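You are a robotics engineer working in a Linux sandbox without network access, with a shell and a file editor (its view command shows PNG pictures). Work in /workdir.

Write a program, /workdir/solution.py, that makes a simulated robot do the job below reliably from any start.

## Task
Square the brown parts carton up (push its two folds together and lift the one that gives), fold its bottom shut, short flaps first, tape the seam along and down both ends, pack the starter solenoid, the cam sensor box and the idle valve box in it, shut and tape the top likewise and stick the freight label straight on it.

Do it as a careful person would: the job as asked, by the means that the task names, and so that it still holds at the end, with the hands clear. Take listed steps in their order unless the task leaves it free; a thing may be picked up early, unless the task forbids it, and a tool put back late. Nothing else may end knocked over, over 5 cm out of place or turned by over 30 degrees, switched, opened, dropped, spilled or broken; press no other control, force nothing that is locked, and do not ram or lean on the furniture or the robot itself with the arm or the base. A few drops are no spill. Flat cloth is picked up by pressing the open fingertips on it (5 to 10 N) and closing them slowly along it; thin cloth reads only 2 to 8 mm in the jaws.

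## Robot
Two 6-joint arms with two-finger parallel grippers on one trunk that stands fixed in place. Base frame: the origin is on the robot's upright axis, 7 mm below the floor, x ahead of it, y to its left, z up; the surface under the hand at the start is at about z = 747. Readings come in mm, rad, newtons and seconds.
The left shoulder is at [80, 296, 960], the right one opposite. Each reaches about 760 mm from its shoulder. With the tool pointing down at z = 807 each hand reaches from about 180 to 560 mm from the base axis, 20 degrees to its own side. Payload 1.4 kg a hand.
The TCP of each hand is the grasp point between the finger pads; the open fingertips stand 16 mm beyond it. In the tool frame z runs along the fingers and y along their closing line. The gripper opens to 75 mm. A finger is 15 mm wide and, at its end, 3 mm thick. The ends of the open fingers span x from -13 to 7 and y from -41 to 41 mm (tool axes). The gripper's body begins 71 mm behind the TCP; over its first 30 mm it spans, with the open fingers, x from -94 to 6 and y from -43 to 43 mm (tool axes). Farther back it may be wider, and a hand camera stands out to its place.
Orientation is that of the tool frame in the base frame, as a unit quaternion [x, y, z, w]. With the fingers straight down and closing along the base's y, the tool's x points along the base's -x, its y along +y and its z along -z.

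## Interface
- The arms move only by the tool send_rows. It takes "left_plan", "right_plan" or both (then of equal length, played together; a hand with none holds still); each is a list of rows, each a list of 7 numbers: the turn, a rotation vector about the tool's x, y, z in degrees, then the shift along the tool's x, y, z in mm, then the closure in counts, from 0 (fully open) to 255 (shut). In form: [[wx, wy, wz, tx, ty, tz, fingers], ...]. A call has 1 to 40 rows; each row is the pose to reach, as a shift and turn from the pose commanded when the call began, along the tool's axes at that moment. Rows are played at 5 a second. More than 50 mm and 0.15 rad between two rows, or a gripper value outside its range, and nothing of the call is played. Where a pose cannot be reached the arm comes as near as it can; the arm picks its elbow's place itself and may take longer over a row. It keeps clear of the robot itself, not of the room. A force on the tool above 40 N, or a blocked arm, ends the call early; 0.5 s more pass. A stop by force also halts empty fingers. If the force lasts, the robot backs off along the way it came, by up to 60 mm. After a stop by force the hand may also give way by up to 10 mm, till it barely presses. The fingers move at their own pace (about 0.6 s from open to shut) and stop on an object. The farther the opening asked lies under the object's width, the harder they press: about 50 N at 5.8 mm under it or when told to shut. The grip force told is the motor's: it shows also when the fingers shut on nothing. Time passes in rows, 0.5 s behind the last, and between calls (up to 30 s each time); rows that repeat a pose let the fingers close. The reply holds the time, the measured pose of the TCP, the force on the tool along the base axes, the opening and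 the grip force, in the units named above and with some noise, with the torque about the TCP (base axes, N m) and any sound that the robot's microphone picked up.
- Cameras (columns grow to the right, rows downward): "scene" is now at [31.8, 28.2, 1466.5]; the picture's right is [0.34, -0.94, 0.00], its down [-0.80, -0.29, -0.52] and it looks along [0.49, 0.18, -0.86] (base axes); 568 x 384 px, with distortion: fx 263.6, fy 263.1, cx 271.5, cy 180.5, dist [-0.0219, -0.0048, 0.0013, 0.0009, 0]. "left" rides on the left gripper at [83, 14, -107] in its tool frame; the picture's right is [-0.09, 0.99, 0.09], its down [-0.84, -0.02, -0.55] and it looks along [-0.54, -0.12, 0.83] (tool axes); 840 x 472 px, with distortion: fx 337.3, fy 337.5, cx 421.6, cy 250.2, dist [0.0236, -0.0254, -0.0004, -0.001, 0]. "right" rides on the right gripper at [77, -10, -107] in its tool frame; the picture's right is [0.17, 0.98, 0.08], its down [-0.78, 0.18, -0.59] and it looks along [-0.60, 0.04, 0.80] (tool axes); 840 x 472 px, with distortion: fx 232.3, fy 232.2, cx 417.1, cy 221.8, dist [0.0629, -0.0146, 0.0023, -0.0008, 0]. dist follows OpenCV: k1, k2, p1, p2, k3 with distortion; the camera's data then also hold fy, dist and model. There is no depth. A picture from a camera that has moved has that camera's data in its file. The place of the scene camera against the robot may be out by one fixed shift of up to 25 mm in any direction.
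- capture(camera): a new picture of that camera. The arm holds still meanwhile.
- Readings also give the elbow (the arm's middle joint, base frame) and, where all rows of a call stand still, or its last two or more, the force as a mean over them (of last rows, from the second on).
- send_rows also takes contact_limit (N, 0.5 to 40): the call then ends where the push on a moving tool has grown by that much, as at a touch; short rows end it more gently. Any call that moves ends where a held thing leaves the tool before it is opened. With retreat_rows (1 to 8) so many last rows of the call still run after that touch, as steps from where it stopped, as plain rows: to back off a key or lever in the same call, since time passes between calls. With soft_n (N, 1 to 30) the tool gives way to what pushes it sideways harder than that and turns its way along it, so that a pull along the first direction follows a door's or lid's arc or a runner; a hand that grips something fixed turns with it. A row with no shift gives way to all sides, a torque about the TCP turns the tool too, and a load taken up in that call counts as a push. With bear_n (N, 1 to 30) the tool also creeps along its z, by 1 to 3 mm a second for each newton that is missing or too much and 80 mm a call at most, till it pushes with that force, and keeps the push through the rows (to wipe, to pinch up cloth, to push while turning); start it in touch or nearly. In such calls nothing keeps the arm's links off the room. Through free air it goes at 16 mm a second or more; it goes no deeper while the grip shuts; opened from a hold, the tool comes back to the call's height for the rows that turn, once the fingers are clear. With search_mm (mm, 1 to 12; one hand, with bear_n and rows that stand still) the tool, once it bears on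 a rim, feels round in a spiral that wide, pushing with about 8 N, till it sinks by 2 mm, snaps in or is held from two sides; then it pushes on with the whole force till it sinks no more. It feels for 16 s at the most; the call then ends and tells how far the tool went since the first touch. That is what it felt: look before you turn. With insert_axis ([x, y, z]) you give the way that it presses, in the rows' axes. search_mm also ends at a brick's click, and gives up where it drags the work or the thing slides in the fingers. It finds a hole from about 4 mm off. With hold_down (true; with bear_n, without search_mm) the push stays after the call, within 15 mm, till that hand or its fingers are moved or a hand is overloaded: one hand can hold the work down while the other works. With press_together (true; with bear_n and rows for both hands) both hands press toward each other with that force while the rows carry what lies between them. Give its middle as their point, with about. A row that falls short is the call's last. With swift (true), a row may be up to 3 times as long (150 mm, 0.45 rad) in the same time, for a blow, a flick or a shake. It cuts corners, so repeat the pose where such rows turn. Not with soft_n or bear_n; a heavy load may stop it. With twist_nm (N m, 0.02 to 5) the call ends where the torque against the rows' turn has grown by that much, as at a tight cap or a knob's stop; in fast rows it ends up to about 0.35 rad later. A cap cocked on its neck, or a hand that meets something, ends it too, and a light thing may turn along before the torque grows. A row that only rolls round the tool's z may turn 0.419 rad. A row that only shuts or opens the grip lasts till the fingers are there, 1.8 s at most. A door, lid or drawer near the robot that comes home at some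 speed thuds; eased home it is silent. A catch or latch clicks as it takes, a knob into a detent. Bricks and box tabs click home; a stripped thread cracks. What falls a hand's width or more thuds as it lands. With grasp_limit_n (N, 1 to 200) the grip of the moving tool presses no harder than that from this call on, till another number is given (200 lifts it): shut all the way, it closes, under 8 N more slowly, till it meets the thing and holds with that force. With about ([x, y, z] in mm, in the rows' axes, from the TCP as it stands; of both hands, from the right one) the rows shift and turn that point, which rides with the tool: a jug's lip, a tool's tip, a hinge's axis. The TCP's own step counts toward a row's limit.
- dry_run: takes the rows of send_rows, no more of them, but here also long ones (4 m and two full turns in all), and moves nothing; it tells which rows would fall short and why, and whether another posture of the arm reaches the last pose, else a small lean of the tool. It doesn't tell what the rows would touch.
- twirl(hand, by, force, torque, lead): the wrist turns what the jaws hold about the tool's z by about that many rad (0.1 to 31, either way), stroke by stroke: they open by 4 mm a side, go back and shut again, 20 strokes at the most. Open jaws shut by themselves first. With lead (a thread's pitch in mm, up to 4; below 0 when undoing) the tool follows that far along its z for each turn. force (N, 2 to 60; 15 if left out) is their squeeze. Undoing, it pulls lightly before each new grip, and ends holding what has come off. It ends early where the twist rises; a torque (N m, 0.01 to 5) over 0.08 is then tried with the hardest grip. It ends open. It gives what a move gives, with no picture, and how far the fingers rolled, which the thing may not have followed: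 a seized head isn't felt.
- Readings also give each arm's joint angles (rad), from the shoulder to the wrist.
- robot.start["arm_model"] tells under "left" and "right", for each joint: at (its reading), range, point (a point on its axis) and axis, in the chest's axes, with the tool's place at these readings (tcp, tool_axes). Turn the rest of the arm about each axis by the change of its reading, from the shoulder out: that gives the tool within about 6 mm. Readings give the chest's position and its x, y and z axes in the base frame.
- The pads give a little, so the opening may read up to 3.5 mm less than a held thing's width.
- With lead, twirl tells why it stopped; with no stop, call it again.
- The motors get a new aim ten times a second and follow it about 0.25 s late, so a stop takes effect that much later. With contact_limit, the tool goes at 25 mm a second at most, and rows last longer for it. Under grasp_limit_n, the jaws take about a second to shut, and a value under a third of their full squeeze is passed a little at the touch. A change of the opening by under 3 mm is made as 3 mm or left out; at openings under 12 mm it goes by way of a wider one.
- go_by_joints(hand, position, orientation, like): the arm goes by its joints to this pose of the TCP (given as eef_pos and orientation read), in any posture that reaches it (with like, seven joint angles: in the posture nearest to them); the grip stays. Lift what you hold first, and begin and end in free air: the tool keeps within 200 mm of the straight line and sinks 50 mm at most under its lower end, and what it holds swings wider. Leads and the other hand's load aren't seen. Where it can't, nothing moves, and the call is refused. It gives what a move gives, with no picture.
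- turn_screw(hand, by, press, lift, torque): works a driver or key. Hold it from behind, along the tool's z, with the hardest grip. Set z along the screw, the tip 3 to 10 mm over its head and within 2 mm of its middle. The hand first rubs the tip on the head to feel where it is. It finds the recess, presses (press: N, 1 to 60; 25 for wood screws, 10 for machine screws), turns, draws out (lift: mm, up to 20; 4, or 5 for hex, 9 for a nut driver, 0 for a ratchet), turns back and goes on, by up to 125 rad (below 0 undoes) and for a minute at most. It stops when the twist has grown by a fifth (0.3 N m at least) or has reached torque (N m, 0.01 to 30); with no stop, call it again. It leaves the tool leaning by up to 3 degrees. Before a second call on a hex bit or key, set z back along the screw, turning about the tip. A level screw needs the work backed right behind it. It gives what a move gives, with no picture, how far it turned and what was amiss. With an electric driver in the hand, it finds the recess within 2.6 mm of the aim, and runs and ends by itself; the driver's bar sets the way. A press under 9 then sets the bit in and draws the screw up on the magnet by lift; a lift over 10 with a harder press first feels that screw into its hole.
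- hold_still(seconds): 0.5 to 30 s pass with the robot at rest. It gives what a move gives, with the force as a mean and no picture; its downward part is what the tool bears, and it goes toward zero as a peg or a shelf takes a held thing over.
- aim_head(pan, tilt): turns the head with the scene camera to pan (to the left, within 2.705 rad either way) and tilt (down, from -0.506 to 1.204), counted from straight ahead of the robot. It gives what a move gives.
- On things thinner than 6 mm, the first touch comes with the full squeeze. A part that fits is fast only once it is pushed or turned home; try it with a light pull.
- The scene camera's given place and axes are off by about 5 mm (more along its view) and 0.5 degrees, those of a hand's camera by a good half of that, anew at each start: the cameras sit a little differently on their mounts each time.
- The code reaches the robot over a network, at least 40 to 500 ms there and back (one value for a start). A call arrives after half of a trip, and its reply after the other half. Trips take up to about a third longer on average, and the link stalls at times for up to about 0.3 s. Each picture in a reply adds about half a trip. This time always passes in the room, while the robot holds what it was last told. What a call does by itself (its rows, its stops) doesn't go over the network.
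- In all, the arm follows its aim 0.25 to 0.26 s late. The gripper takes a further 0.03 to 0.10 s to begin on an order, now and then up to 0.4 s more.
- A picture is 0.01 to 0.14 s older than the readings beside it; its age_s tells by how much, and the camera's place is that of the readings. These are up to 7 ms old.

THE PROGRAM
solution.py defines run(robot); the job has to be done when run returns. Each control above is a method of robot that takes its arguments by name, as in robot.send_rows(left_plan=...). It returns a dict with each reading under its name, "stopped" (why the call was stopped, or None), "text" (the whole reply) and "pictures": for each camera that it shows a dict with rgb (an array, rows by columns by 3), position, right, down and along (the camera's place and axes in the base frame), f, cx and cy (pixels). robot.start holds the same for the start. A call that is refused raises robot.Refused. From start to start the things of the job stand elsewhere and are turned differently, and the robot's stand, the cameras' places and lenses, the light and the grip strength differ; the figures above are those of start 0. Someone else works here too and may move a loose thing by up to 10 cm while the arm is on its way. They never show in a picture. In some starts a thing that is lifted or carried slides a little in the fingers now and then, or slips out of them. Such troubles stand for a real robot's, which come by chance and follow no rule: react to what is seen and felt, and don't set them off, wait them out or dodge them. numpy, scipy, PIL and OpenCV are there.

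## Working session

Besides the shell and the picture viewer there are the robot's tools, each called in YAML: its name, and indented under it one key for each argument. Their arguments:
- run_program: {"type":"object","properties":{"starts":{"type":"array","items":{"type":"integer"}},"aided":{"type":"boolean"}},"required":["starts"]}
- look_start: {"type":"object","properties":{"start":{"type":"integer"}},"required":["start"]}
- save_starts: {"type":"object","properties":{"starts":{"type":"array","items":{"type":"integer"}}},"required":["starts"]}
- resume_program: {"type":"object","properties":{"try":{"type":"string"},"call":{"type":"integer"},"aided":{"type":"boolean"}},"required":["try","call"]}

Start 0 reads:
clock: 0.0
left_eef_pos: [320.3, 232.1, 1014.5]
left_orientation: [-0.001, 1.0, 0.003, 0.001]
left_ft_force: [0.5, -0.3, 0.5]
left_moment: [0.02, -0.01, -0.05]
left_opening: 75.1
left_grip_force: 0.0
left_joint angles: [0.222, 0.159, 0.0, 1.517, 1.466, 1.576, 0.223]
left_elbow: [120.2, 285.9, 1221.0]
right_eef_pos: [267.1, -51.2, 965.6]
right_orientation: [-0.001, 1.0, 0.002, -0.003]
right_ft_force: [-1.0, -0.9, 0.3]
right_moment: [0.02, 0.01, -0.02]
right_opening: 75.1
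right_grip_force: 0.1
right_joint angles: [0.778, 0.314, 0.0, 1.517, 1.311, 1.564, 0.777]
right_elbow: [131.8, -229.1, 1211.0]
chest position: [0.1, -0.1, 960.2]
chest axes: [[1.0, -0.0002, 0.0], [0.0002, 1.0, 0.0], [0.0, 0.0, 1.0]]
head pan, tilt: [0.347, 1.028]
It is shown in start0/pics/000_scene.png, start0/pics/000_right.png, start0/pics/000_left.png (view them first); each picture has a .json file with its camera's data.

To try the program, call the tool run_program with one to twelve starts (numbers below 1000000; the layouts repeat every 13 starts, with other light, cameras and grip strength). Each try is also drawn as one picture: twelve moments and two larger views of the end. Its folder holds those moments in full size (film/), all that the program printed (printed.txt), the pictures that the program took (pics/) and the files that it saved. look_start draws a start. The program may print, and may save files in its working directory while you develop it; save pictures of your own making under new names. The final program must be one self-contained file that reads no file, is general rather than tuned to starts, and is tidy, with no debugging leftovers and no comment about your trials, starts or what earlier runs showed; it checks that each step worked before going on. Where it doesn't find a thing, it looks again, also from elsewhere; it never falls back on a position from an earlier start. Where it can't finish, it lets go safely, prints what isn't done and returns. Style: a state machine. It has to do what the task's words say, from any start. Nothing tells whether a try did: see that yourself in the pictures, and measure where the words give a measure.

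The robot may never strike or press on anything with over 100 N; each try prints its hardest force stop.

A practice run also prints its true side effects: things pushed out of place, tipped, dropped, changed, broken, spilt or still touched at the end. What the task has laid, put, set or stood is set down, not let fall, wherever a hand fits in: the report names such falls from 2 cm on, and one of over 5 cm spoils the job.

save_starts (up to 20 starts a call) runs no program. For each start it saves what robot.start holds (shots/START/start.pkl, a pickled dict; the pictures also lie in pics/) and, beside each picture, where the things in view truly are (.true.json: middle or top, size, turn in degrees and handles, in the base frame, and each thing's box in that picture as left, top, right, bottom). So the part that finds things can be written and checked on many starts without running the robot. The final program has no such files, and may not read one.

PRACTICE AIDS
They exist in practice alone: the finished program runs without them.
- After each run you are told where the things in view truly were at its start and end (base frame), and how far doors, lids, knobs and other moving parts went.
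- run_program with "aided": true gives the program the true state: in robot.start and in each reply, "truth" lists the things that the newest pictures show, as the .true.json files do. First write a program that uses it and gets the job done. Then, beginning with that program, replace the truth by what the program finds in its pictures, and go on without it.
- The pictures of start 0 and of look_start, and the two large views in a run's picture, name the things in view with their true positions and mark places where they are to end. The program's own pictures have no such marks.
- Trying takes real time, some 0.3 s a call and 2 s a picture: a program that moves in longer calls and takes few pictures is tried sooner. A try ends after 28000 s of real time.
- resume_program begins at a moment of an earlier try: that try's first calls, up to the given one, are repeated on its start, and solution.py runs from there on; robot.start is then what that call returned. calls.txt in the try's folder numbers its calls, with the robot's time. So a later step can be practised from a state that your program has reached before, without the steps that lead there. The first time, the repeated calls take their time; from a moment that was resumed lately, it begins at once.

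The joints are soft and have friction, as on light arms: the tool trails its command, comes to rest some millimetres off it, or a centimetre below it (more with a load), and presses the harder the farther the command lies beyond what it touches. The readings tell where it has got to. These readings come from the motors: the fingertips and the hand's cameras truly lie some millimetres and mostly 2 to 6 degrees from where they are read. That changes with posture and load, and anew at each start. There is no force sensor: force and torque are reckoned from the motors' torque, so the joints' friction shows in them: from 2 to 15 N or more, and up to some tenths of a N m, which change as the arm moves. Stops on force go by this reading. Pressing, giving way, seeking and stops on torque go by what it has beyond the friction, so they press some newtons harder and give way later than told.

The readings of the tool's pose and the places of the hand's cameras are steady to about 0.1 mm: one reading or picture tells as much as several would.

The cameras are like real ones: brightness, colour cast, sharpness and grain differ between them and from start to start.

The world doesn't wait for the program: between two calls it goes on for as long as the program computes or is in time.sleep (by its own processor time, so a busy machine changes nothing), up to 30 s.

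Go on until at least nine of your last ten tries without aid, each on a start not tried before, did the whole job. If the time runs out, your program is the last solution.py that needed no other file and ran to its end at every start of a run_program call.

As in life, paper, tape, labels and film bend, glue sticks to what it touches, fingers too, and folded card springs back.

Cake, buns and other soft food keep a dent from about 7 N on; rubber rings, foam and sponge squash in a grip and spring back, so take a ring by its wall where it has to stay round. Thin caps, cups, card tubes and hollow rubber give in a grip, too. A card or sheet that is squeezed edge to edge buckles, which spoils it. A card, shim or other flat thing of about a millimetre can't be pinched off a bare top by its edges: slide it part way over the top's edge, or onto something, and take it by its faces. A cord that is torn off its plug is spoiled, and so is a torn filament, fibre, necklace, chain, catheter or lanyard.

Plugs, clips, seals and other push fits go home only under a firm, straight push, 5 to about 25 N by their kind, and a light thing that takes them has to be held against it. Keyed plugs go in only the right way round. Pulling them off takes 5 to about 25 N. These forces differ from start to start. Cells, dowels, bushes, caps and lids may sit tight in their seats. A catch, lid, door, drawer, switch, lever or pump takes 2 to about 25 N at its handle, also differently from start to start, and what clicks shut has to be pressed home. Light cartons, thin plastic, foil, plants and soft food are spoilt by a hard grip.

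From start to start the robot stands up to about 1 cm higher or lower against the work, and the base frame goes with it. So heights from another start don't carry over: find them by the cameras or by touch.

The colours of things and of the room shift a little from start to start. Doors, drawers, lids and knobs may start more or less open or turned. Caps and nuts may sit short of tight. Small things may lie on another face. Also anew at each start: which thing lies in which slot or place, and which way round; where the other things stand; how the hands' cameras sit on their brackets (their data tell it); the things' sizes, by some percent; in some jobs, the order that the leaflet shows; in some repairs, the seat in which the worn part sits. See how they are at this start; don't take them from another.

```bash
cd /workdir; ls -laR . | head -50; cat start0/pics/*.json; nproc; free -g; python3 -V
```

```text
.:
total 16
drwxr-xr-x  4 agent agent 4096 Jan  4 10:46 .
drwxr-xr-x 22 root  root  4096 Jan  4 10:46 ..
drwxr-xr-x  2 agent agent 4096 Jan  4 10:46 pics
drwxr-xr-x  3 agent agent 4096 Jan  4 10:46 start0

./pics:
total 8
drwxr-xr-x 2 agent agent 4096 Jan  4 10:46 .
drwxr-xr-x 4 agent agent 4096 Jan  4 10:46 ..

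./start0:
total 12
drwxr-xr-x 3 agent agent 4096 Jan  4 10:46 .
drwxr-xr-x 4 agent agent 4096 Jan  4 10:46 ..
drwxr-xr-x 2 agent agent 4096 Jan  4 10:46 pics

./start0/pics:
total 1456
drwxr-xr-x 2 agent agent   4096 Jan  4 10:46 .
drwxr-xr-x 3 agent agent   4096 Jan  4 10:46 ..
-rw-r--r-- 1 agent agent    277 Jan  1  1970 000_left.json
-rw-r--r-- 1 agent agent 614472 Jan  1  1970 000_left.png
-rw-r--r-- 1 agent agent    276 Jan  1  1970 000_right.json
-rw-r--r-- 1 agent agent 507534 Jan  1  1970 000_right.png
-rw-r--r-- 1 agent agent    273 Jan  1  1970 000_scene.json
-rw-r--r-- 1 agent agent 343174 Jan  1  1970 000_scene.png
{"position": [237.5, 245.4, 1120.6], "right": [0.0864, 0.9928, -0.0836], "down": [0.8359, -0.0266, 0.5483], "along": [0.5422, -0.1173, -0.8321], "f": 337.3, "cx": 421.6, "cy": 250.2, "fy": 337.5, "dist": [0.0236, -0.0254, -0.0004, -0.001, 0], "model": "radial", "age_s": 0.037}{"position": [191.1, -62.6, 1072.6], "right": [-0.1682, 0.9829, -0.0743], "down": [0.7868, 0.1792, 0.5906], "along": [0.5938, 0.0408, -0.8036], "f": 232.3, "cx": 417.1, "cy": 221.8, "fy": 232.2, "dist": [0.0629, -0.0146, 0.0023, -0.0008, 0], "model": "radial", "age_s": 0.026}{"position": [31.8, 28.2, 1466.5], "right": [0.3398, -0.9405, 0.0], "down": [-0.8049, -0.2908, -0.5172], "along": [0.4864, 0.1758, -0.8559], "f": 263.6, "cx": 271.5, "cy": 180.5, "fy": 263.1, "dist": [-0.0219, -0.0048, 0.0013, 0.0009, 0], "model": "radial", "age_s": 0.034}2
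               total        used        free      shared  buff/cache   available
Mem:               3           0           3           0           0           3
Swap:              0           0           0
Python 3.13.15
```

View /workdir/start0/pics/000_scene.png

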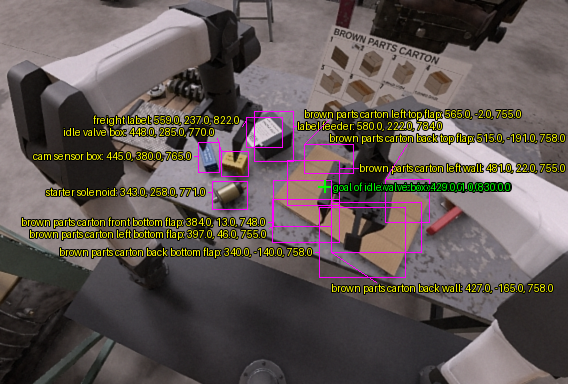

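View /workdir/start0/pics/000_right.png

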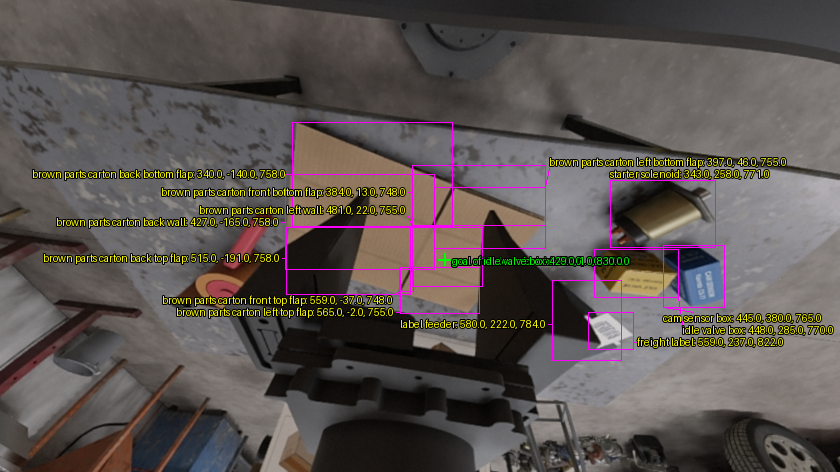

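View /workdir/start0/pics/000_left.png

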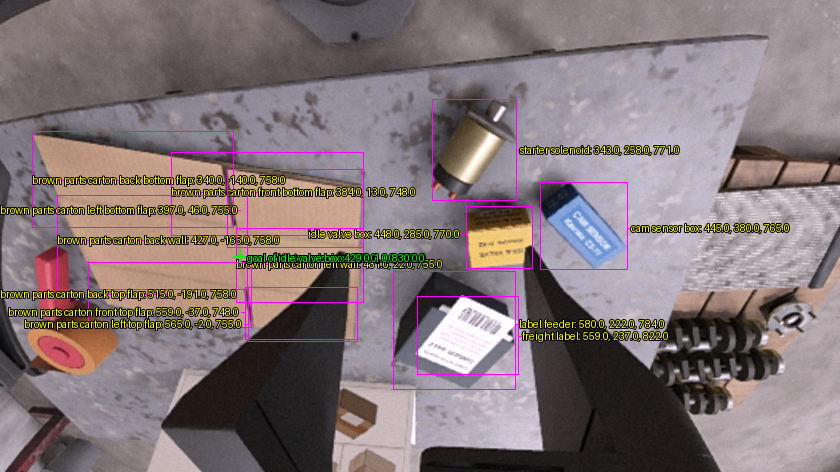

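save_starts:
  starts: [0,1,2,3,4,5,6,7,8,9,10,11,12]

```text
shots/0: start.pkl, pics/000_scene.true.json, pics/000_right.true.json, pics/000_left.true.json
shots/1: start.pkl, pics/000_scene.true.json, pics/000_right.true.json, pics/000_left.true.json
shots/2: start.pkl, pics/000_scene.true.json, pics/000_right.true.json, pics/000_left.true.json
shots/3: start.pkl, pics/000_scene.true.json, pics/000_right.true.json, pics/000_left.true.json
shots/4: start.pkl, pics/000_scene.true.json, pics/000_right.true.json, pics/000_left.true.json
shots/5: start.pkl, pics/000_scene.true.json, pics/000_right.true.json, pics/000_left.true.json
shots/6: start.pkl, pics/000_scene.true.json, pics/000_right.true.json, pics/000_left.true.json
shots/7: start.pkl, pics/000_scene.true.json, pics/000_right.true.json, pics/000_left.true.json
shots/8: start.pkl, pics/000_scene.true.json, pics/000_right.true.json, pics/000_left.true.json
shots/9: start.pkl, pics/000_scene.true.json, pics/000_right.true.json, pics/000_left.true.json
shots/10: start.pkl, pics/000_scene.true.json, pics/000_right.true.json, pics/000_left.true.json
shots/11: start.pkl, pics/000_scene.true.json, pics/000_right.true.json, pics/000_left.true.json
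shots/12: start.pkl, pics/000_scene.true.json, pics/000_right.true.json, pics/000_left.true.json
```

look_start:
  start: 1

```text
clock: 0.0
left_eef_pos: [309.9, 122.2, 957.1]
left_orientation: [0.002, 1.0, -0.005, 0.001]
left_ft_force: [0.2, 0.0, 1.1]
left_moment: [0.0, -0.03, 0.02]
left_opening: 74.9
left_grip_force: 0.2
left_joint angles: [0.541, 0.269, 0.0, 1.609, 1.257, 1.564, 0.538]
left_elbow: [137.0, 253.9, 1213.9]
right_eef_pos: [311.2, -116.8, 996.5]
right_orientation: [-0.002, 1.0, -0.005, -0.005]
right_ft_force: [-0.2, 0.5, 0.4]
right_moment: [0.01, 0.01, 0.01]
right_opening: 74.9
right_grip_force: 0.0
right_joint angles: [0.559, 0.307, 0.0, 1.405, 1.443, 1.574, 0.553]
right_elbow: [144.8, -247.2, 1212.3]
chest position: [-0.1, -0.1, 960.0]
chest axes: [[1.0, 0.0, 0.0], [0.0, 1.0, 0.0], [0.0, 0.0, 1.0]]
head pan, tilt: [0.061, 1.016]
pictures: runs/002_start1/pics/000_scene.png, runs/002_start1/pics/000_right.png, runs/002_start1/pics/000_left.png
```

```bash
cd /workdir; ls shots/0 shots/0/pics; python3 -c "
import json
for c in ['scene','left','right']:
    d=json.load(open('shots/0/pics/000_%s.true.json'%c))
    print(c,type(d))
    for t in (d if isinstance(d,list) else d.items()): print(t)
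"
python3 -c "
import pickle
d=pickle.load(open('shots/0/start.pkl','rb'))
for k,v in d.items():
    if k!='pictures': print(k,':',v)
for c,p in d['pictures'].items(): print(c,{k:(v if k!='rgb' else v.shape) for k,v in p.items()})
"; pip list 2>/dev/null
```

```text
shots/0:
pics
start.pkl

shots/0/pics:
000_left.json
000_left.png
000_left.true.json
000_right.json
000_right.png
000_right.true.json
000_scene.json
000_scene.png
000_scene.true.json
scene <class 'dict'>
('time_s', 0.0)
('things', [{'name': 'starter solenoid', 'centre': [343.0, 258.0, 771.0], 'size': [105.0, 53.0, 49.0], 'yaw': -37.0, 'tilt': 0, 'foot_top_z': [747.0, 796.0], 'box': [212, 181, 247, 209]}, {'name': 'brown parts carton inside', 'top': [429.0, 1.0, 830.0], 'size': [218.0, 148.0], 'yaw': -106.0}, {'name': 'cam sensor box', 'centre': [445.0, 380.0, 765.0], 'size': [93.0, 42.0, 37.0], 'yaw': 40.0, 'tilt': 0, 'foot_top_z': [747.0, 784.0], 'box': [198, 142, 219, 172]}, {'name': 'idle valve box', 'centre': [448.0, 285.0, 770.0], 'size': [69.0, 51.0, 46.0], 'yaw': -88.0, 'tilt': 0, 'foot_top_z': [747.0, 793.0], 'box': [221, 151, 248, 176]}, {'name': 'freight label', 'centre': [559.0, 237.0, 822.0], 'size': [76.0, 114.0, 0.0], 'yaw': -125.0, 'tilt': 0, 'foot_top_z': [821.0, 823.0], 'box': [246, 117, 282, 147]}, {'name': 'brown parts carton back bottom flap', 'centre': [340.0, -140.0, 758.0], 'handles': [[298.0, -167.0, 758.0]], 'moves': 'turns', 'axis': [-0.28, -0.96, 0.0], 'pivot': [379.0, -151.0, 758.0], 'now': 0.0, 'shut_open': [90.0, 0.0], 'box': [319, 207, 405, 277]}, {'name': 'brown parts carton front bottom flap', 'centre': [384.0, 13.0, 748.0], 'handles': [[363.0, 58.0, 748.0]], 'moves': 'turns', 'axis': [0.28, 0.96, 0.0], 'pivot': [423.0, 2.0, 748.0], 'now': 0.0, 'shut_open': [90.0, 0.0], 'box':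 [272, 199, 339, 242]}, {'name': 'brown parts carton left bottom flap', 'centre': [397.0, 46.0, 755.0], 'handles': [[359.0, 30.0, 756.0]], 'moves': 'turns', 'axis': [-0.28, -0.96, 0.03], 'pivot': [436.0, 35.0, 755.0], 'now': 0.0, 'shut_open': [90.0, 0.0], 'box': [273, 180, 331, 226]}, {'name': 'brown parts carton back wall', 'centre': [427.0, -165.0, 758.0], 'moves': 'turns', 'axis': [-0.96, 0.28, 0.0], 'pivot': [396.0, -276.0, 756.0], 'now': 178.0, 'shut_open': [90.0, 0.0], 'box': [331, 202, 421, 252]}, {'name': 'brown parts carton left wall', 'centre': [481.0, 22.0, 755.0], 'moves': 'turns', 'axis': [-0.96, 0.28, 0.0], 'pivot': [459.0, -55.0, 756.0], 'now': 2.0, 'shut_open': [90.0, 0.0], 'box': [287, 160, 339, 205]}, {'name': 'brown parts carton back top flap', 'centre': [515.0, -191.0, 758.0], 'handles': [[546.0, -200.0, 758.0]], 'moves': 'turns', 'axis': [0.28, 0.96, 0.0], 'pivot': [476.0, -179.0, 758.0], 'now': 0.0, 'shut_open': [90.0, 0.0], 'box': [385, 179, 429, 222]}, {'name': 'label feeder', 'centre': [580.0, 222.0, 784.0], 'size': [120.0, 118.0, 75.0], 'yaw': -125.0, 'tilt': 0, 'foot_top_z': [747.0, 822.0], 'box': [254, 111, 293, 161]}, {'name': 'brown parts carton front top flap', 'centre': [559.0, -37.0, 748.0], 'handles': [[590.0, -46.0, 748.0]], 'moves': 'turns', 'axis': [-0.28, -0.96, 0.0], 'pivot': [520.0, -26.0, 748.0], 'now': 0.0, 'shut_open': [90.0, 0.0]}, {'name': 'brown parts carton left top flap', 'centre': [565.0, -2.0, 755.0], 'handles': [[596.0, -11.0, 755.0]], 'moves': 'turns', 'axis': [0.28, 0.96, -0.03], 'pivot': [526.0, 9.0, 755.0], 'now': 0.0, 'shut_open': [90.0, 0.0], 'box': [304, 144, 353, 173]}])
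left <class 'dict'>
('time_s', 0.0)
('things', [{'name': 'starter solenoid', 'centre': [343.0, 258.0, 771.0], 'size': [105.0, 53.0, 49.0], 'yaw': -37.0, 'tilt': 0, 'foot_top_z': [747.0, 796.0], 'box': [432, 99, 516, 200]}, {'name': 'brown parts carton inside', 'top': [429.0, 1.0, 830.0], 'size': [218.0, 148.0], 'yaw': -106.0}, {'name': 'cam sensor box', 'centre': [445.0, 380.0, 765.0], 'size': [93.0, 42.0, 37.0], 'yaw': 40.0, 'tilt': 0, 'foot_top_z': [747.0, 784.0], 'box': [540, 182, 627, 269]}, {'name': 'idle valve box', 'centre': [448.0, 285.0, 770.0], 'size': [69.0, 51.0, 46.0], 'yaw': -88.0, 'tilt': 0, 'foot_top_z': [747.0, 793.0], 'box': [466, 206, 532, 268]}, {'name': 'freight label', 'centre': [559.0, 237.0, 822.0], 'size': [76.0, 114.0, 0.0], 'yaw': -125.0, 'tilt': 0, 'foot_top_z': [821.0, 823.0], 'box': [417, 296, 518, 374]}, {'name': 'brown parts carton back bottom flap', 'centre': [340.0, -140.0, 758.0], 'handles': [[298.0, -167.0, 758.0]], 'moves': 'turns', 'axis': [-0.28, -0.96, 0.0], 'pivot': [379.0, -151.0, 758.0], 'now': 0.0, 'shut_open': [90.0, 0.0], 'box': [32, 131, 233, 227]}, {'name': 'brown parts carton front bottom flap', 'centre': [384.0, 13.0, 748.0], 'handles': [[363.0, 58.0, 748.0]], 'moves': 'turns', 'axis': [0.28, 0.96, 0.0], 'pivot': [423.0, 2.0, 748.0], 'now': 0.0, 'shut_open': [90.0, 0.0], 'box': [171, 152, 363, 235]}, {'name': 'brown parts carton left bottom flap', 'centre': [397.0, 46.0, 755.0], 'handles': [[359.0, 30.0, 756.0]], 'moves': 'turns', 'axis': [-0.28, -0.96, 0.03], 'pivot': [436.0, 35.0, 755.0], 'now': 0.0, 'shut_open': [90.0, 0.0], 'box': [227, 169, 363, 247]}, {'name': 'brown parts carton back wall', 'centre': [427.0, -165.0, 758.0], 'moves': 'turns', 'axis': [-0.96, 0.28, 0.0], 'pivot': [396.0, -276.0, 756.0], 'now': 178.0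, 'shut_open': [90.0, 0.0], 'box': [57, 195, 247, 289]}, {'name': 'brown parts carton left wall', 'centre': [481.0, 22.0, 755.0], 'moves': 'turns', 'axis': [-0.96, 0.28, 0.0], 'pivot': [459.0, -55.0, 756.0], 'now': 2.0, 'shut_open': [90.0, 0.0], 'box': [236, 228, 363, 302]}, {'name': 'brown parts carton back top flap', 'centre': [515.0, -191.0, 758.0], 'handles': [[546.0, -200.0, 758.0]], 'moves': 'turns', 'axis': [0.28, 0.96, 0.0], 'pivot': [476.0, -179.0, 758.0], 'now': 0.0, 'shut_open': [90.0, 0.0], 'box': [88, 262, 251, 327]}, {'name': 'label feeder', 'centre': [580.0, 222.0, 784.0], 'size': [120.0, 118.0, 75.0], 'yaw': -125.0, 'tilt': 0, 'foot_top_z': [747.0, 822.0], 'box': [393, 271, 515, 389]}, {'name': 'brown parts carton front top flap', 'centre': [559.0, -37.0, 748.0], 'handles': [[590.0, -46.0, 748.0]], 'moves': 'turns', 'axis': [-0.28, -0.96, 0.0], 'pivot': [520.0, -26.0, 748.0], 'now': 0.0, 'shut_open': [90.0, 0.0], 'box': [245, 287, 357, 339]}, {'name': 'brown parts carton left top flap', 'centre': [565.0, -2.0, 755.0], 'handles': [[596.0, -11.0, 755.0]], 'moves': 'turns', 'axis': [0.28, 0.96, -0.03], 'pivot': [526.0, 9.0, 755.0], 'now': 0.0, 'shut_open': [90.0, 0.0], 'box': [248, 287, 357, 341]}])
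right <class 'dict'>
('time_s', 0.0)
('things', [{'name': 'starter solenoid', 'centre': [343.0, 258.0, 771.0], 'size': [105.0, 53.0, 49.0], 'yaw': -37.0, 'tilt': 0, 'foot_top_z': [747.0, 796.0], 'box': [610, 180, 715, 247]}, {'name': 'brown parts carton inside', 'top': [429.0, 1.0, 830.0], 'size': [218.0, 148.0], 'yaw': -106.0}, {'name': 'cam sensor box', 'centre': [445.0, 380.0, 765.0], 'size': [93.0, 42.0, 37.0], 'yaw': 40.0, 'tilt': 0, 'foot_top_z': [747.0, 784.0], 'box': [663, 245, 724, 307]}, {'name': 'idle valve box', 'centre': [448.0, 285.0, 770.0], 'size': [69.0, 51.0, 46.0], 'yaw': -88.0, 'tilt': 0, 'foot_top_z': [747.0, 793.0], 'box': [594, 249, 678, 297]}, {'name': 'freight label', 'centre': [559.0, 237.0, 822.0], 'size': [76.0, 114.0, 0.0], 'yaw': -125.0, 'tilt': 0, 'foot_top_z': [821.0, 823.0], 'box': [588, 312, 633, 349]}, {'name': 'brown parts carton back bottom flap', 'centre': [340.0, -140.0, 758.0], 'handles': [[298.0, -167.0, 758.0]], 'moves': 'turns', 'axis': [-0.28, -0.96, 0.0], 'pivot': [379.0, -151.0, 758.0], 'now': 0.0, 'shut_open': [90.0, 0.0], 'box': [292, 122, 452, 226]}, {'name': 'brown parts carton front bottom flap', 'centre': [384.0, 13.0, 748.0], 'handles': [[363.0, 58.0, 748.0]], 'moves': 'turns', 'axis': [0.28, 0.96, 0.0], 'pivot': [423.0, 2.0, 748.0], 'now': 0.0, 'shut_open': [90.0, 0.0], 'box': [412, 165, 545, 225]}, {'name': 'brown parts carton left bottom flap', 'centre': [397.0, 46.0, 755.0], 'handles': [[359.0, 30.0, 756.0]], 'moves': 'turns', 'axis': [-0.28, -0.96, 0.03], 'pivot': [436.0, 35.0, 755.0], 'now': 0.0, 'shut_open': [90.0, 0.0], 'box': [434, 187, 545, 248]}, {'name': 'brown parts carton back wall', 'centre': [427.0, -165.0, 758.0], 'moves': 'turns', 'axis': [-0.96, 0.28, 0.0], 'pivot': [396.0, -276.0, 756.0], 'now': 178.0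, 'shut_open': [90.0, 0.0], 'box': [285, 174, 434, 269]}, {'name': 'brown parts carton left wall', 'centre': [481.0, 22.0, 755.0], 'moves': 'turns', 'axis': [-0.96, 0.28, 0.0], 'pivot': [459.0, -55.0, 756.0], 'now': 2.0, 'shut_open': [90.0, 0.0], 'box': [412, 227, 482, 286]}, {'name': 'brown parts carton back top flap', 'centre': [515.0, -191.0, 758.0], 'handles': [[546.0, -200.0, 758.0]], 'moves': 'turns', 'axis': [0.28, 0.96, 0.0], 'pivot': [476.0, -179.0, 758.0], 'now': 0.0, 'shut_open': [90.0, 0.0], 'box': [286, 227, 410, 294]}, {'name': 'label feeder', 'centre': [580.0, 222.0, 784.0], 'size': [120.0, 118.0, 75.0], 'yaw': -125.0, 'tilt': 0, 'foot_top_z': [747.0, 822.0], 'box': [552, 280, 621, 360]}, {'name': 'brown parts carton front top flap', 'centre': [559.0, -37.0, 748.0], 'handles': [[590.0, -46.0, 748.0]], 'moves': 'turns', 'axis': [-0.28, -0.96, 0.0], 'pivot': [520.0, -26.0, 748.0], 'now': 0.0, 'shut_open': [90.0, 0.0], 'box': [399, 267, 413, 291]}, {'name': 'brown parts carton left top flap', 'centre': [565.0, -2.0, 755.0], 'handles': [[596.0, -11.0, 755.0]], 'moves': 'turns', 'axis': [0.28, 0.96, -0.03], 'pivot': [526.0, 9.0, 755.0], 'now': 0.0, 'shut_open': [90.0, 0.0], 'box': [400, 267, 479, 313]}])
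stopped : None
text : clock: 0.0
left_eef_pos: [320.3, 232.1, 1014.5]
left_orientation: [-0.001, 1.0, 0.003, 0.001]
left_ft_force: [0.5, -0.3, 0.5]
left_moment: [0.02, -0.01, -0.05]
left_opening: 75.1
left_grip_force: 0.0
left_joint angles: [0.222, 0.159, 0.0, 1.517, 1.466, 1.576, 0.223]
left_elbow: [120.2, 285.9, 1221.0]
right_eef_pos: [267.1, -51.2, 965.6]
right_orientation: [-0.001, 1.0, 0.002, -0.003]
right_ft_force: [-1.0, -0.9, 0.3]
right_moment: [0.02, 0.01, -0.02]
right_opening: 75.1
right_grip_force: 0.1
right_joint angles: [0.778, 0.314, 0.0, 1.517, 1.311, 1.564, 0.777]
right_elbow: [131.8, -229.1, 1211.0]
chest position: [0.1, -0.1, 960.2]
chest axes: [[1.0, -0.0002, 0.0], [0.0002, 1.0, 0.0], [0.0, 0.0, 1.0]]
head pan, tilt: [0.347, 1.028]
clock : 0.0
left_eef_pos : [320.3, 232.1, 1014.5]
left_orientation : [-0.001, 1.0, 0.003, 0.001]
left_ft_force : [0.5, -0.3, 0.5]
left_moment : [0.02, -0.01, -0.05]
left_opening : 75.1
left_grip_force : 0.0
left_joint angles : [0.222, 0.159, 0.0, 1.517, 1.466, 1.576, 0.223]
left_elbow : [120.2, 285.9, 1221.0]
right_eef_pos : [267.1, -51.2, 965.6]
right_orientation : [-0.001, 1.0, 0.002, -0.003]
right_ft_force : [-1.0, -0.9, 0.3]
right_moment : [0.02, 0.01, -0.02]
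right_opening : 75.1
right_grip_force : 0.1
right_joint angles : [0.778, 0.314, 0.0, 1.517, 1.311, 1.564, 0.777]
right_elbow : [131.8, -229.1, 1211.0]
chest position : [0.1, -0.1, 960.2]
chest axes : [[1.0, -0.0002, 0.0], [0.0002, 1.0, 0.0], [0.0, 0.0, 1.0]]
head pan, tilt : [0.347, 1.028]
arm_model : {'left': {'at': [0.22113, 0.1583, 0.0, 1.51721, 1.46555, 1.57586, 0.22288], 'range': [[-2.58309, 3.01942], [-1.53589, 2.05949], [0.0, 0.0], [0.03491, 3.05433], [-1.53589, 1.53589], [0.03491, 3.10669], [-2.05949, 2.05949]], 'point': [[60.0, 300.0, -40.9], [79.5, 295.6, 0.0], [79.5, 295.6, 0.0], [120.1, 286.5, 260.7], [364.0, 231.7, 294.7], [402.6, 223.0, 220.8], [364.1, 231.8, 185.4]], 'axis': [[0.0, 0.0, -1.0], [0.2193, 0.9757, 0.0], [0.0, 0.0, 0.0], [0.2193, 0.9757, 0.0], [0.2193, 0.9757, 0.0], [0.9757, -0.2193, 0.0005], [-0.0016, -0.0048, 1.0]], 'slides': [False, False, False, False, False, False, False], 'tcp': [320.3, 232.4, 54.4], 'tool_axes': [[-1.0, -0.0017, -0.0016], [-0.0017, 1.0, 0.0048], [0.0016, 0.0048, -1.0]]}, 'right': {'at': [0.77859, 0.31486, 0.0, 1.51721, 1.31039, 1.56434, 0.77615], 'range': [[-2.58309, 3.01942], [-1.53589, 2.05949], [0.0, 0.0], [0.03491, 3.05433], [-1.53589, 1.53589], [0.03491, 3.10669], [-2.05949, 2.05949]], 'point': [[60.0, -300.0, -40.9], [74.2, -285.9, 0.0], [74.2, -285.9, 0.0], [132.4, -228.5, 251.0], [312.0, -51.4, 245.7], [340.0, -23.7, 171.6], [311.7, -51.3, 136.4]], 'axis': [[0.0, 0.0, 1.0], [-0.7023, 0.7119, 0.0], [0.0, 0.0, 0.0], [-0.7023, 0.7119, 0.0], [-0.7023, 0.7119, 0.0], [-0.7119, -0.7023, 0.0009], [-0.0052, 0.004, -1.0]], 'slides': [False, False, False, False, False, False, False], 'tcp': [267.1, -50.9, 5.6], 'tool_axes': [[-1.0, -0.0025, 0.0052], [-0.0025, 1.0, 0.004], [-0.0052, 0.004, -1.0]]}}
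scene {'position': array([  31.8,   28.2, 1466.5]), 'right': array([ 0.3398, -0.9405,  0.    ]), 'down': array([-0.8049, -0.2908, -0.5172]), 'along': array([ 0.4864,  0.1758, -0.8559]), 'f': 263.6, 'cx': 271.5, 'cy': 180.5, 'fy': 263.1, 'dist': array([-0.0219, -0.0048,  0.0013,  0.0009,  0.    ]), 'model': 'radial', 'age_s': 0.034, 'rgb': (384, 568, 3)}
right {'position': array([ 191.1,  -62.6, 1072.6]), 'right': array([-0.1682,  0.9829, -0.0743]), 'down': array([0.7868, 0.1792, 0.5906]), 'along': array([ 0.5938,  0.0408, -0.8036]), 'f': 232.3, 'cx': 417.1, 'cy': 221.8, 'fy': 232.2, 'dist': array([ 0.0629, -0.0146,  0.0023, -0.0008,  0.    ]), 'model': 'radial', 'age_s': 0.026, 'rgb': (472, 840, 3)}
left {'position': array([ 237.5,  245.4, 1120.6]), 'right': array([ 0.0864,  0.9928, -0.0836]), 'down': array([ 0.8359, -0.0266,  0.5483]), 'along': array([ 0.5422, -0.1173, -0.8321]), 'f': 337.3, 'cx': 421.6, 'cy': 250.2, 'fy': 337.5, 'dist': array([ 0.0236, -0.0254, -0.0004, -0.001 ,  0.    ]), 'model': 'radial', 'age_s': 0.037, 'rgb': (472, 840, 3)}
```

View /workdir/runs/002_start1/pics/000_scene.png

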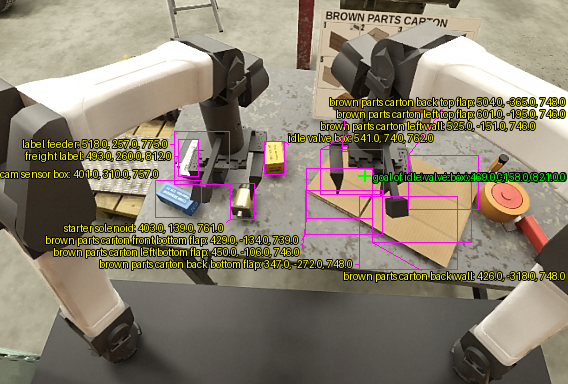

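```bash
cd /workdir; mkdir -p dev; cat > dev/mont.py <<'E'
import sys, cv2, numpy as np
def mont(files, out, cols=3, scale=1.0, label=True):
    ims=[]
    for f in files:
        im=cv2.imread(f) if isinstance(f,str) else f
        if scale!=1: im=cv2.resize(im,None,fx=scale,fy=scale,interpolation=cv2.INTER_AREA if scale<1 else cv2.INTER_CUBIC)
        if label and isinstance(f,str):
            cv2.putText(im,f[-34:],(3,14),0,0.45,(0,255,255),1)
        ims.append(im)
    h=max(i.shape[0] for i in ims); w=max(i.shape[1] for i in ims)
    rows=(len(ims)+cols-1)//cols
    M=np.zeros((rows*h,cols*w,3),np.uint8)
    for k,i in enumerate(ims):
        M[(k//cols)*h:(k//cols)*h+i.shape[0],(k%cols)*w:(k%cols)*w+i.shape[1]]=i
    cv2.imwrite(out,M)
if __name__=='__main__':
    mont(sys.argv[4:],sys.argv[1],int(sys.argv[2]),float(sys.argv[3]))
E
python3 dev/mont.py /tmp/m.jpg 3 1 shots/{0,1,2,3,4,5,6,7,8,9,10,11}/pics/000_scene.png
python3 - <<'E'
import json
for s in range(13):
    T={}
    for c in ['scene','left','right']:
        for t in json.load(open(f'shots/{s}/pics/000_{c}.true.json'))['things']: T[t['name']]=t
    print('---',s)
    for n,t in T.items():
        if 'flap' in n or 'wall' in n: continue
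        print('  ',n,{k:v for k,v in t.items() if k not in('name','box')})
E
```

```text
--- 0
   starter solenoid {'centre': [343.0, 258.0, 771.0], 'size': [105.0, 53.0, 49.0], 'yaw': -37.0, 'tilt': 0, 'foot_top_z': [747.0, 796.0]}
   brown parts carton inside {'top': [429.0, 1.0, 830.0], 'size': [218.0, 148.0], 'yaw': -106.0}
   cam sensor box {'centre': [445.0, 380.0, 765.0], 'size': [93.0, 42.0, 37.0], 'yaw': 40.0, 'tilt': 0, 'foot_top_z': [747.0, 784.0]}
   idle valve box {'centre': [448.0, 285.0, 770.0], 'size': [69.0, 51.0, 46.0], 'yaw': -88.0, 'tilt': 0, 'foot_top_z': [747.0, 793.0]}
   freight label {'centre': [559.0, 237.0, 822.0], 'size': [76.0, 114.0, 0.0], 'yaw': -125.0, 'tilt': 0, 'foot_top_z': [821.0, 823.0]}
   label feeder {'centre': [580.0, 222.0, 784.0], 'size': [120.0, 118.0, 75.0], 'yaw': -125.0, 'tilt': 0, 'foot_top_z': [747.0, 822.0]}
--- 1
   starter solenoid {'centre': [403.0, 139.0, 761.0], 'size': [99.0, 51.0, 48.0], 'yaw': -6.0, 'tilt': 0, 'foot_top_z': [737.0, 785.0]}
   brown parts carton inside {'top': [469.0, -158.0, 821.0], 'size': [218.0, 148.0], 'yaw': -121.0}
   cam sensor box {'centre': [401.0, 310.0, 757.0], 'size': [100.0, 45.0, 40.0], 'yaw': 66.0, 'tilt': 0, 'foot_top_z': [737.0, 777.0]}
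   idle valve box {'centre': [541.0, 74.0, 762.0], 'size': [75.0, 55.0, 50.0], 'yaw': 10.0, 'tilt': 0, 'foot_top_z': [737.0, 787.0]}
   freight label {'centre': [493.0, 260.0, 812.0], 'size': [76.0, 114.0, 0.0], 'yaw': -98.0, 'tilt': 0, 'foot_top_z': [812.0, 813.0]}
   label feeder {'centre': [518.0, 257.0, 775.0], 'size': [120.0, 118.0, 75.0], 'yaw': -98.0, 'tilt': 0, 'foot_top_z': [737.0, 812.0]}
--- 2
   brown parts carton {'centre': [365.0, -111.0, 748.0], 'size': [230.0, 101.0, 4.0], 'yaw': -109.0, 'tilt': 0, 'foot_top_z': [747.0, 750.0]}
   starter solenoid {'centre': [512.0, 120.0, 770.0], 'size': [97.0, 50.0, 47.0], 'yaw': -110.0, 'tilt': 0, 'foot_top_z': [747.0, 794.0]}
   brown parts carton inside {'top': [323.0, -96.0, 830.0], 'size': [218.0, 148.0], 'yaw': -109.0}
   cam sensor box {'centre': [597.0, 25.0, 766.0], 'size': [99.0, 45.0, 40.0], 'yaw': 97.0, 'tilt': 0, 'foot_top_z': [747.0, 786.0]}
   idle valve box {'centre': [606.0, 248.0, 771.0], 'size': [75.0, 55.0, 50.0], 'yaw': -39.0, 'tilt': 0, 'foot_top_z': [747.0, 796.0]}
   freight label {'centre': [737.0, -60.0, 822.0], 'size': [76.0, 114.0, 0.0], 'yaw': -138.0, 'tilt': 0, 'foot_top_z': [821.0, 822.0]}
   red tape gun {'centre': [241.0, -475.0, 776.0], 'size': [307.0, 125.0, 58.0], 'yaw': 2.0, 'tilt': 0, 'foot_top_z': [747.0, 805.0], 'handles': [[148.0, -495.0, 776.0]]}
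--- 3
   brown parts carton {'centre': [473.0, -12.0, 749.0], 'size': [230.0, 101.0, 4.0], 'yaw': -85.0, 'tilt': 0, 'foot_top_z': [747.0, 750.0]}
   starter solenoid {'centre': [269.0, 169.0, 771.0], 'size': [96.0, 49.0, 49.0], 'yaw': -92.0, 'tilt': 0, 'foot_top_z': [747.0, 795.0]}
   brown parts carton inside {'top': [429.0, -16.0, 830.0], 'size': [218.0, 148.0], 'yaw': -85.0}
   cam sensor box {'centre': [403.0, 209.0, 767.0], 'size': [102.0, 46.0, 41.0], 'yaw': -46.0, 'tilt': 0, 'foot_top_z': [747.0, 788.0]}
   idle valve box {'centre': [433.0, 325.0, 772.0], 'size': [77.0, 56.0, 51.0], 'yaw': -55.0, 'tilt': 0, 'foot_top_z': [747.0, 798.0]}
   freight label {'centre': [591.0, 174.0, 822.0], 'size': [76.0, 114.0, 0.0], 'yaw': -100.0, 'tilt': 0, 'foot_top_z': [821.0, 823.0]}
   label feeder {'centre': [617.0, 170.0, 784.0], 'size': [120.0, 118.0, 75.0], 'yaw': -100.0, 'tilt': 0, 'foot_top_z': [747.0, 822.0]}
--- 4
   brown parts carton {'centre': [457.0, -135.0, 747.0], 'size': [230.0, 101.0, 4.0], 'yaw': -73.0, 'tilt': 0, 'foot_top_z': [745.0, 748.0]}
   starter solenoid {'centre': [523.0, 266.0, 768.0], 'size': [102.0, 52.0, 47.0], 'yaw': 67.0, 'tilt': 0, 'foot_top_z': [745.0, 792.0]}
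   brown parts carton inside {'top': [414.0, -147.0, 828.0], 'size': [218.0, 148.0], 'yaw': -73.0}
   cam sensor box {'centre': [398.0, 67.0, 767.0], 'size': [108.0, 49.0, 43.0], 'yaw': -36.0, 'tilt': 0, 'foot_top_z': [745.0, 788.0]}
   idle valve box {'centre': [515.0, 100.0, 772.0], 'size': [81.0, 59.0, 54.0], 'yaw': -178.0, 'tilt': 0, 'foot_top_z': [745.0, 799.0]}
   freight label {'centre': [692.0, 113.0, 820.0], 'size': [76.0, 114.0, 0.0], 'yaw': -83.0, 'tilt': 0, 'foot_top_z': [819.0, 821.0]}
--- 5
   starter solenoid {'centre': [384.0, 223.0, 757.0], 'size': [92.0, 47.0, 48.0], 'yaw': 78.0, 'tilt': 0, 'foot_top_z': [733.0, 781.0]}
   brown parts carton inside {'top': [454.0, -119.0, 816.0], 'size': [218.0, 148.0], 'yaw': -95.0}
   cam sensor box {'centre': [529.0, 245.0, 752.0], 'size': [94.0, 42.0, 37.0], 'yaw': 124.0, 'tilt': 0, 'foot_top_z': [733.0, 770.0]}
   idle valve box {'centre': [516.0, 104.0, 756.0], 'size': [70.0, 51.0, 47.0], 'yaw': 44.0, 'tilt': 0, 'foot_top_z': [733.0, 780.0]}
   freight label {'centre': [635.0, 148.0, 808.0], 'size': [76.0, 114.0, 0.0], 'yaw': -95.0, 'tilt': 0, 'foot_top_z': [807.0, 809.0]}
   label feeder {'centre': [661.0, 146.0, 770.0], 'size': [120.0, 118.0, 75.0], 'yaw': -95.0, 'tilt': 0, 'foot_top_z': [733.0, 808.0]}
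--- 6
   starter solenoid {'centre': [554.0, 126.0, 767.0], 'size': [100.0, 51.0, 46.0], 'yaw': 176.0, 'tilt': 0, 'foot_top_z': [744.0, 790.0]}
   brown parts carton inside {'top': [459.0, -88.0, 828.0], 'size': [218.0, 148.0], 'yaw': -112.0}
   cam sensor box {'centre': [575.0, 363.0, 765.0], 'size': [103.0, 47.0, 41.0], 'yaw': -165.0, 'tilt': 0, 'foot_top_z': [744.0, 785.0]}
   idle valve box {'centre': [439.0, 149.0, 770.0], 'size': [78.0, 57.0, 52.0], 'yaw': -160.0, 'tilt': 0, 'foot_top_z': [744.0, 796.0]}
   freight label {'centre': [680.0, 131.0, 819.0], 'size': [76.0, 114.0, 0.0], 'yaw': -93.0, 'tilt': 0, 'foot_top_z': [819.0, 820.0]}
--- 7
   brown parts carton {'centre': [504.0, -144.0, 750.0], 'size': [230.0, 101.0, 4.0], 'yaw': -112.0, 'tilt': 0, 'foot_top_z': [748.0, 751.0]}
   starter solenoid {'centre': [422.0, 299.0, 772.0], 'size': [93.0, 48.0, 49.0], 'yaw': 122.0, 'tilt': 0, 'foot_top_z': [748.0, 797.0]}
   brown parts carton inside {'top': [463.0, -127.0, 831.0], 'size': [218.0, 148.0], 'yaw': -112.0}
   cam sensor box {'centre': [339.0, 111.0, 769.0], 'size': [103.0, 47.0, 41.0], 'yaw': 102.0, 'tilt': 0, 'foot_top_z': [748.0, 789.0]}
   idle valve box {'centre': [445.0, 78.0, 774.0], 'size': [78.0, 57.0, 52.0], 'yaw': -4.0, 'tilt': 0, 'foot_top_z': [748.0, 800.0]}
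   freight label {'centre': [569.0, 213.0, 823.0], 'size': [76.0, 114.0, 0.0], 'yaw': -103.0, 'tilt': 0, 'foot_top_z': [822.0, 824.0]}
--- 8
   brown parts carton {'centre': [378.0, -123.0, 734.0], 'size': [230.0, 101.0, 4.0], 'yaw': -96.0, 'tilt': 0, 'foot_top_z': [732.0, 736.0]}
   starter solenoid {'centre': [320.0, 281.0, 756.0], 'size': [97.0, 50.0, 46.0], 'yaw': 68.0, 'tilt': 0, 'foot_top_z': [733.0, 779.0]}
   brown parts carton inside {'top': [334.0, -118.0, 816.0], 'size': [218.0, 148.0], 'yaw': -96.0}
   cam sensor box {'centre': [309.0, 148.0, 752.0], 'size': [98.0, 44.0, 39.0], 'yaw': 46.0, 'tilt': 0, 'foot_top_z': [732.0, 772.0]}
   idle valve box {'centre': [412.0, 137.0, 757.0], 'size': [74.0, 54.0, 49.0], 'yaw': 110.0, 'tilt': 0, 'foot_top_z': [732.0, 782.0]}
   freight label {'centre': [549.0, 137.0, 808.0], 'size': [76.0, 114.0, 0.0], 'yaw': -69.0, 'tilt': 0, 'foot_top_z': [807.0, 808.0]}
   label feeder {'centre': [574.0, 146.0, 770.0], 'size': [120.0, 118.0, 75.0], 'yaw': -69.0, 'tilt': 0, 'foot_top_z': [732.0, 807.0]}
   red tape gun {'centre': [470.0, -464.0, 761.0], 'size': [307.0, 125.0, 58.0], 'yaw': -20.0, 'tilt': 0, 'foot_top_z': [732.0, 790.0], 'handles': [[377.0, -448.0, 761.0]]}
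--- 9
   brown parts carton {'centre': [380.0, -138.0, 751.0], 'size': [230.0, 101.0, 4.0], 'yaw': -95.0, 'tilt': 0, 'foot_top_z': [749.0, 752.0]}
   starter solenoid {'centre': [358.0, 230.0, 772.0], 'size': [92.0, 47.0, 45.0], 'yaw': -124.0, 'tilt': 0, 'foot_top_z': [749.0, 794.0]}
   brown parts carton inside {'top': [336.0, -134.0, 832.0], 'size': [218.0, 148.0], 'yaw': -95.0}
   cam sensor box {'centre': [284.0, 118.0, 770.0], 'size': [107.0, 48.0, 43.0], 'yaw': 133.0, 'tilt': 0, 'foot_top_z': [749.0, 792.0]}
   idle valve box {'centre': [368.0, 32.0, 776.0], 'size': [80.0, 59.0, 53.0], 'yaw': 108.0, 'tilt': 0, 'foot_top_z': [749.0, 802.0]}
   freight label {'centre': [517.0, 132.0, 824.0], 'size': [76.0, 114.0, 0.0], 'yaw': -95.0, 'tilt': 0, 'foot_top_z': [823.0, 825.0]}
   label feeder {'centre': [543.0, 130.0, 786.0], 'size': [120.0, 118.0, 75.0], 'yaw': -95.0, 'tilt': 0, 'foot_top_z': [749.0, 824.0]}
--- 10
   brown parts carton {'centre': [407.0, 10.0, 745.0], 'size': [230.0, 101.0, 4.0], 'yaw': -108.0, 'tilt': 0, 'foot_top_z': [743.0, 747.0]}
   starter solenoid {'centre': [401.0, 238.0, 767.0], 'size': [93.0, 47.0, 47.0], 'yaw': -20.0, 'tilt': 0, 'foot_top_z': [743.0, 790.0]}
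   brown parts carton inside {'top': [364.0, 24.0, 827.0], 'size': [218.0, 148.0], 'yaw': -108.0}
   cam sensor box {'centre': [281.0, 241.0, 763.0], 'size': [99.0, 45.0, 40.0], 'yaw': 118.0, 'tilt': 0, 'foot_top_z': [743.0, 783.0]}
   idle valve box {'centre': [336.0, 362.0, 768.0], 'size': [74.0, 54.0, 49.0], 'yaw': -166.0, 'tilt': 0, 'foot_top_z': [743.0, 793.0]}
   freight label {'centre': [487.0, 390.0, 819.0], 'size': [76.0, 114.0, 0.0], 'yaw': -82.0, 'tilt': 0, 'foot_top_z': [818.0, 819.0]}
   label feeder {'centre': [512.0, 394.0, 781.0], 'size': [120.0, 118.0, 75.0], 'yaw': -82.0, 'tilt': 0, 'foot_top_z': [743.0, 818.0]}
--- 11
   brown parts carton {'centre': [411.0, -131.0, 740.0], 'size': [230.0, 101.0, 4.0], 'yaw': -90.0, 'tilt': 0, 'foot_top_z': [738.0, 742.0]}
   starter solenoid {'centre': [385.0, 127.0, 763.0], 'size': [106.0, 54.0, 48.0], 'yaw': -130.0, 'tilt': 0, 'foot_top_z': [738.0, 787.0]}
   brown parts carton inside {'top': [367.0, -130.0, 822.0], 'size': [218.0, 148.0], 'yaw': -90.0}
   cam sensor box {'centre': [608.0, 79.0, 757.0], 'size': [94.0, 42.0, 37.0], 'yaw': 121.0, 'tilt': 0, 'foot_top_z': [738.0, 776.0]}
   idle valve box {'centre': [451.0, 251.0, 762.0], 'size': [70.0, 51.0, 47.0], 'yaw': -146.0, 'tilt': 0, 'foot_top_z': [738.0, 785.0]}
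   freight label {'centre': [647.0, 199.0, 814.0], 'size': [76.0, 114.0, 0.0], 'yaw': -113.0, 'tilt': 0, 'foot_top_z': [813.0, 814.0]}
--- 12
   brown parts carton {'centre': [414.0, -91.0, 748.0], 'size': [230.0, 101.0, 4.0], 'yaw': -92.0, 'tilt': 0, 'foot_top_z': [746.0, 749.0]}
   starter solenoid {'centre': [389.0, 261.0, 768.0], 'size': [97.0, 49.0, 45.0], 'yaw': 132.0, 'tilt': 0, 'foot_top_z': [746.0, 791.0]}
   brown parts carton inside {'top': [370.0, -90.0, 829.0], 'size': [218.0, 148.0], 'yaw': -92.0}
   cam sensor box {'centre': [354.0, 73.0, 765.0], 'size': [97.0, 44.0, 39.0], 'yaw': -13.0, 'tilt': 0, 'foot_top_z': [746.0, 785.0]}
   idle valve box {'centre': [506.0, 108.0, 770.0], 'size': [73.0, 53.0, 48.0], 'yaw': 21.0, 'tilt': 0, 'foot_top_z': [746.0, 794.0]}
   freight label {'centre': [529.0, 262.0, 821.0], 'size': [76.0, 114.0, 0.0], 'yaw': -101.0, 'tilt': 0, 'foot_top_z': [820.0, 822.0]}
   label feeder {'centre': [554.0, 257.0, 783.0], 'size': [120.0, 118.0, 75.0], 'yaw': -101.0, 'tilt': 0, 'foot_top_z': [746.0, 821.0]}
```

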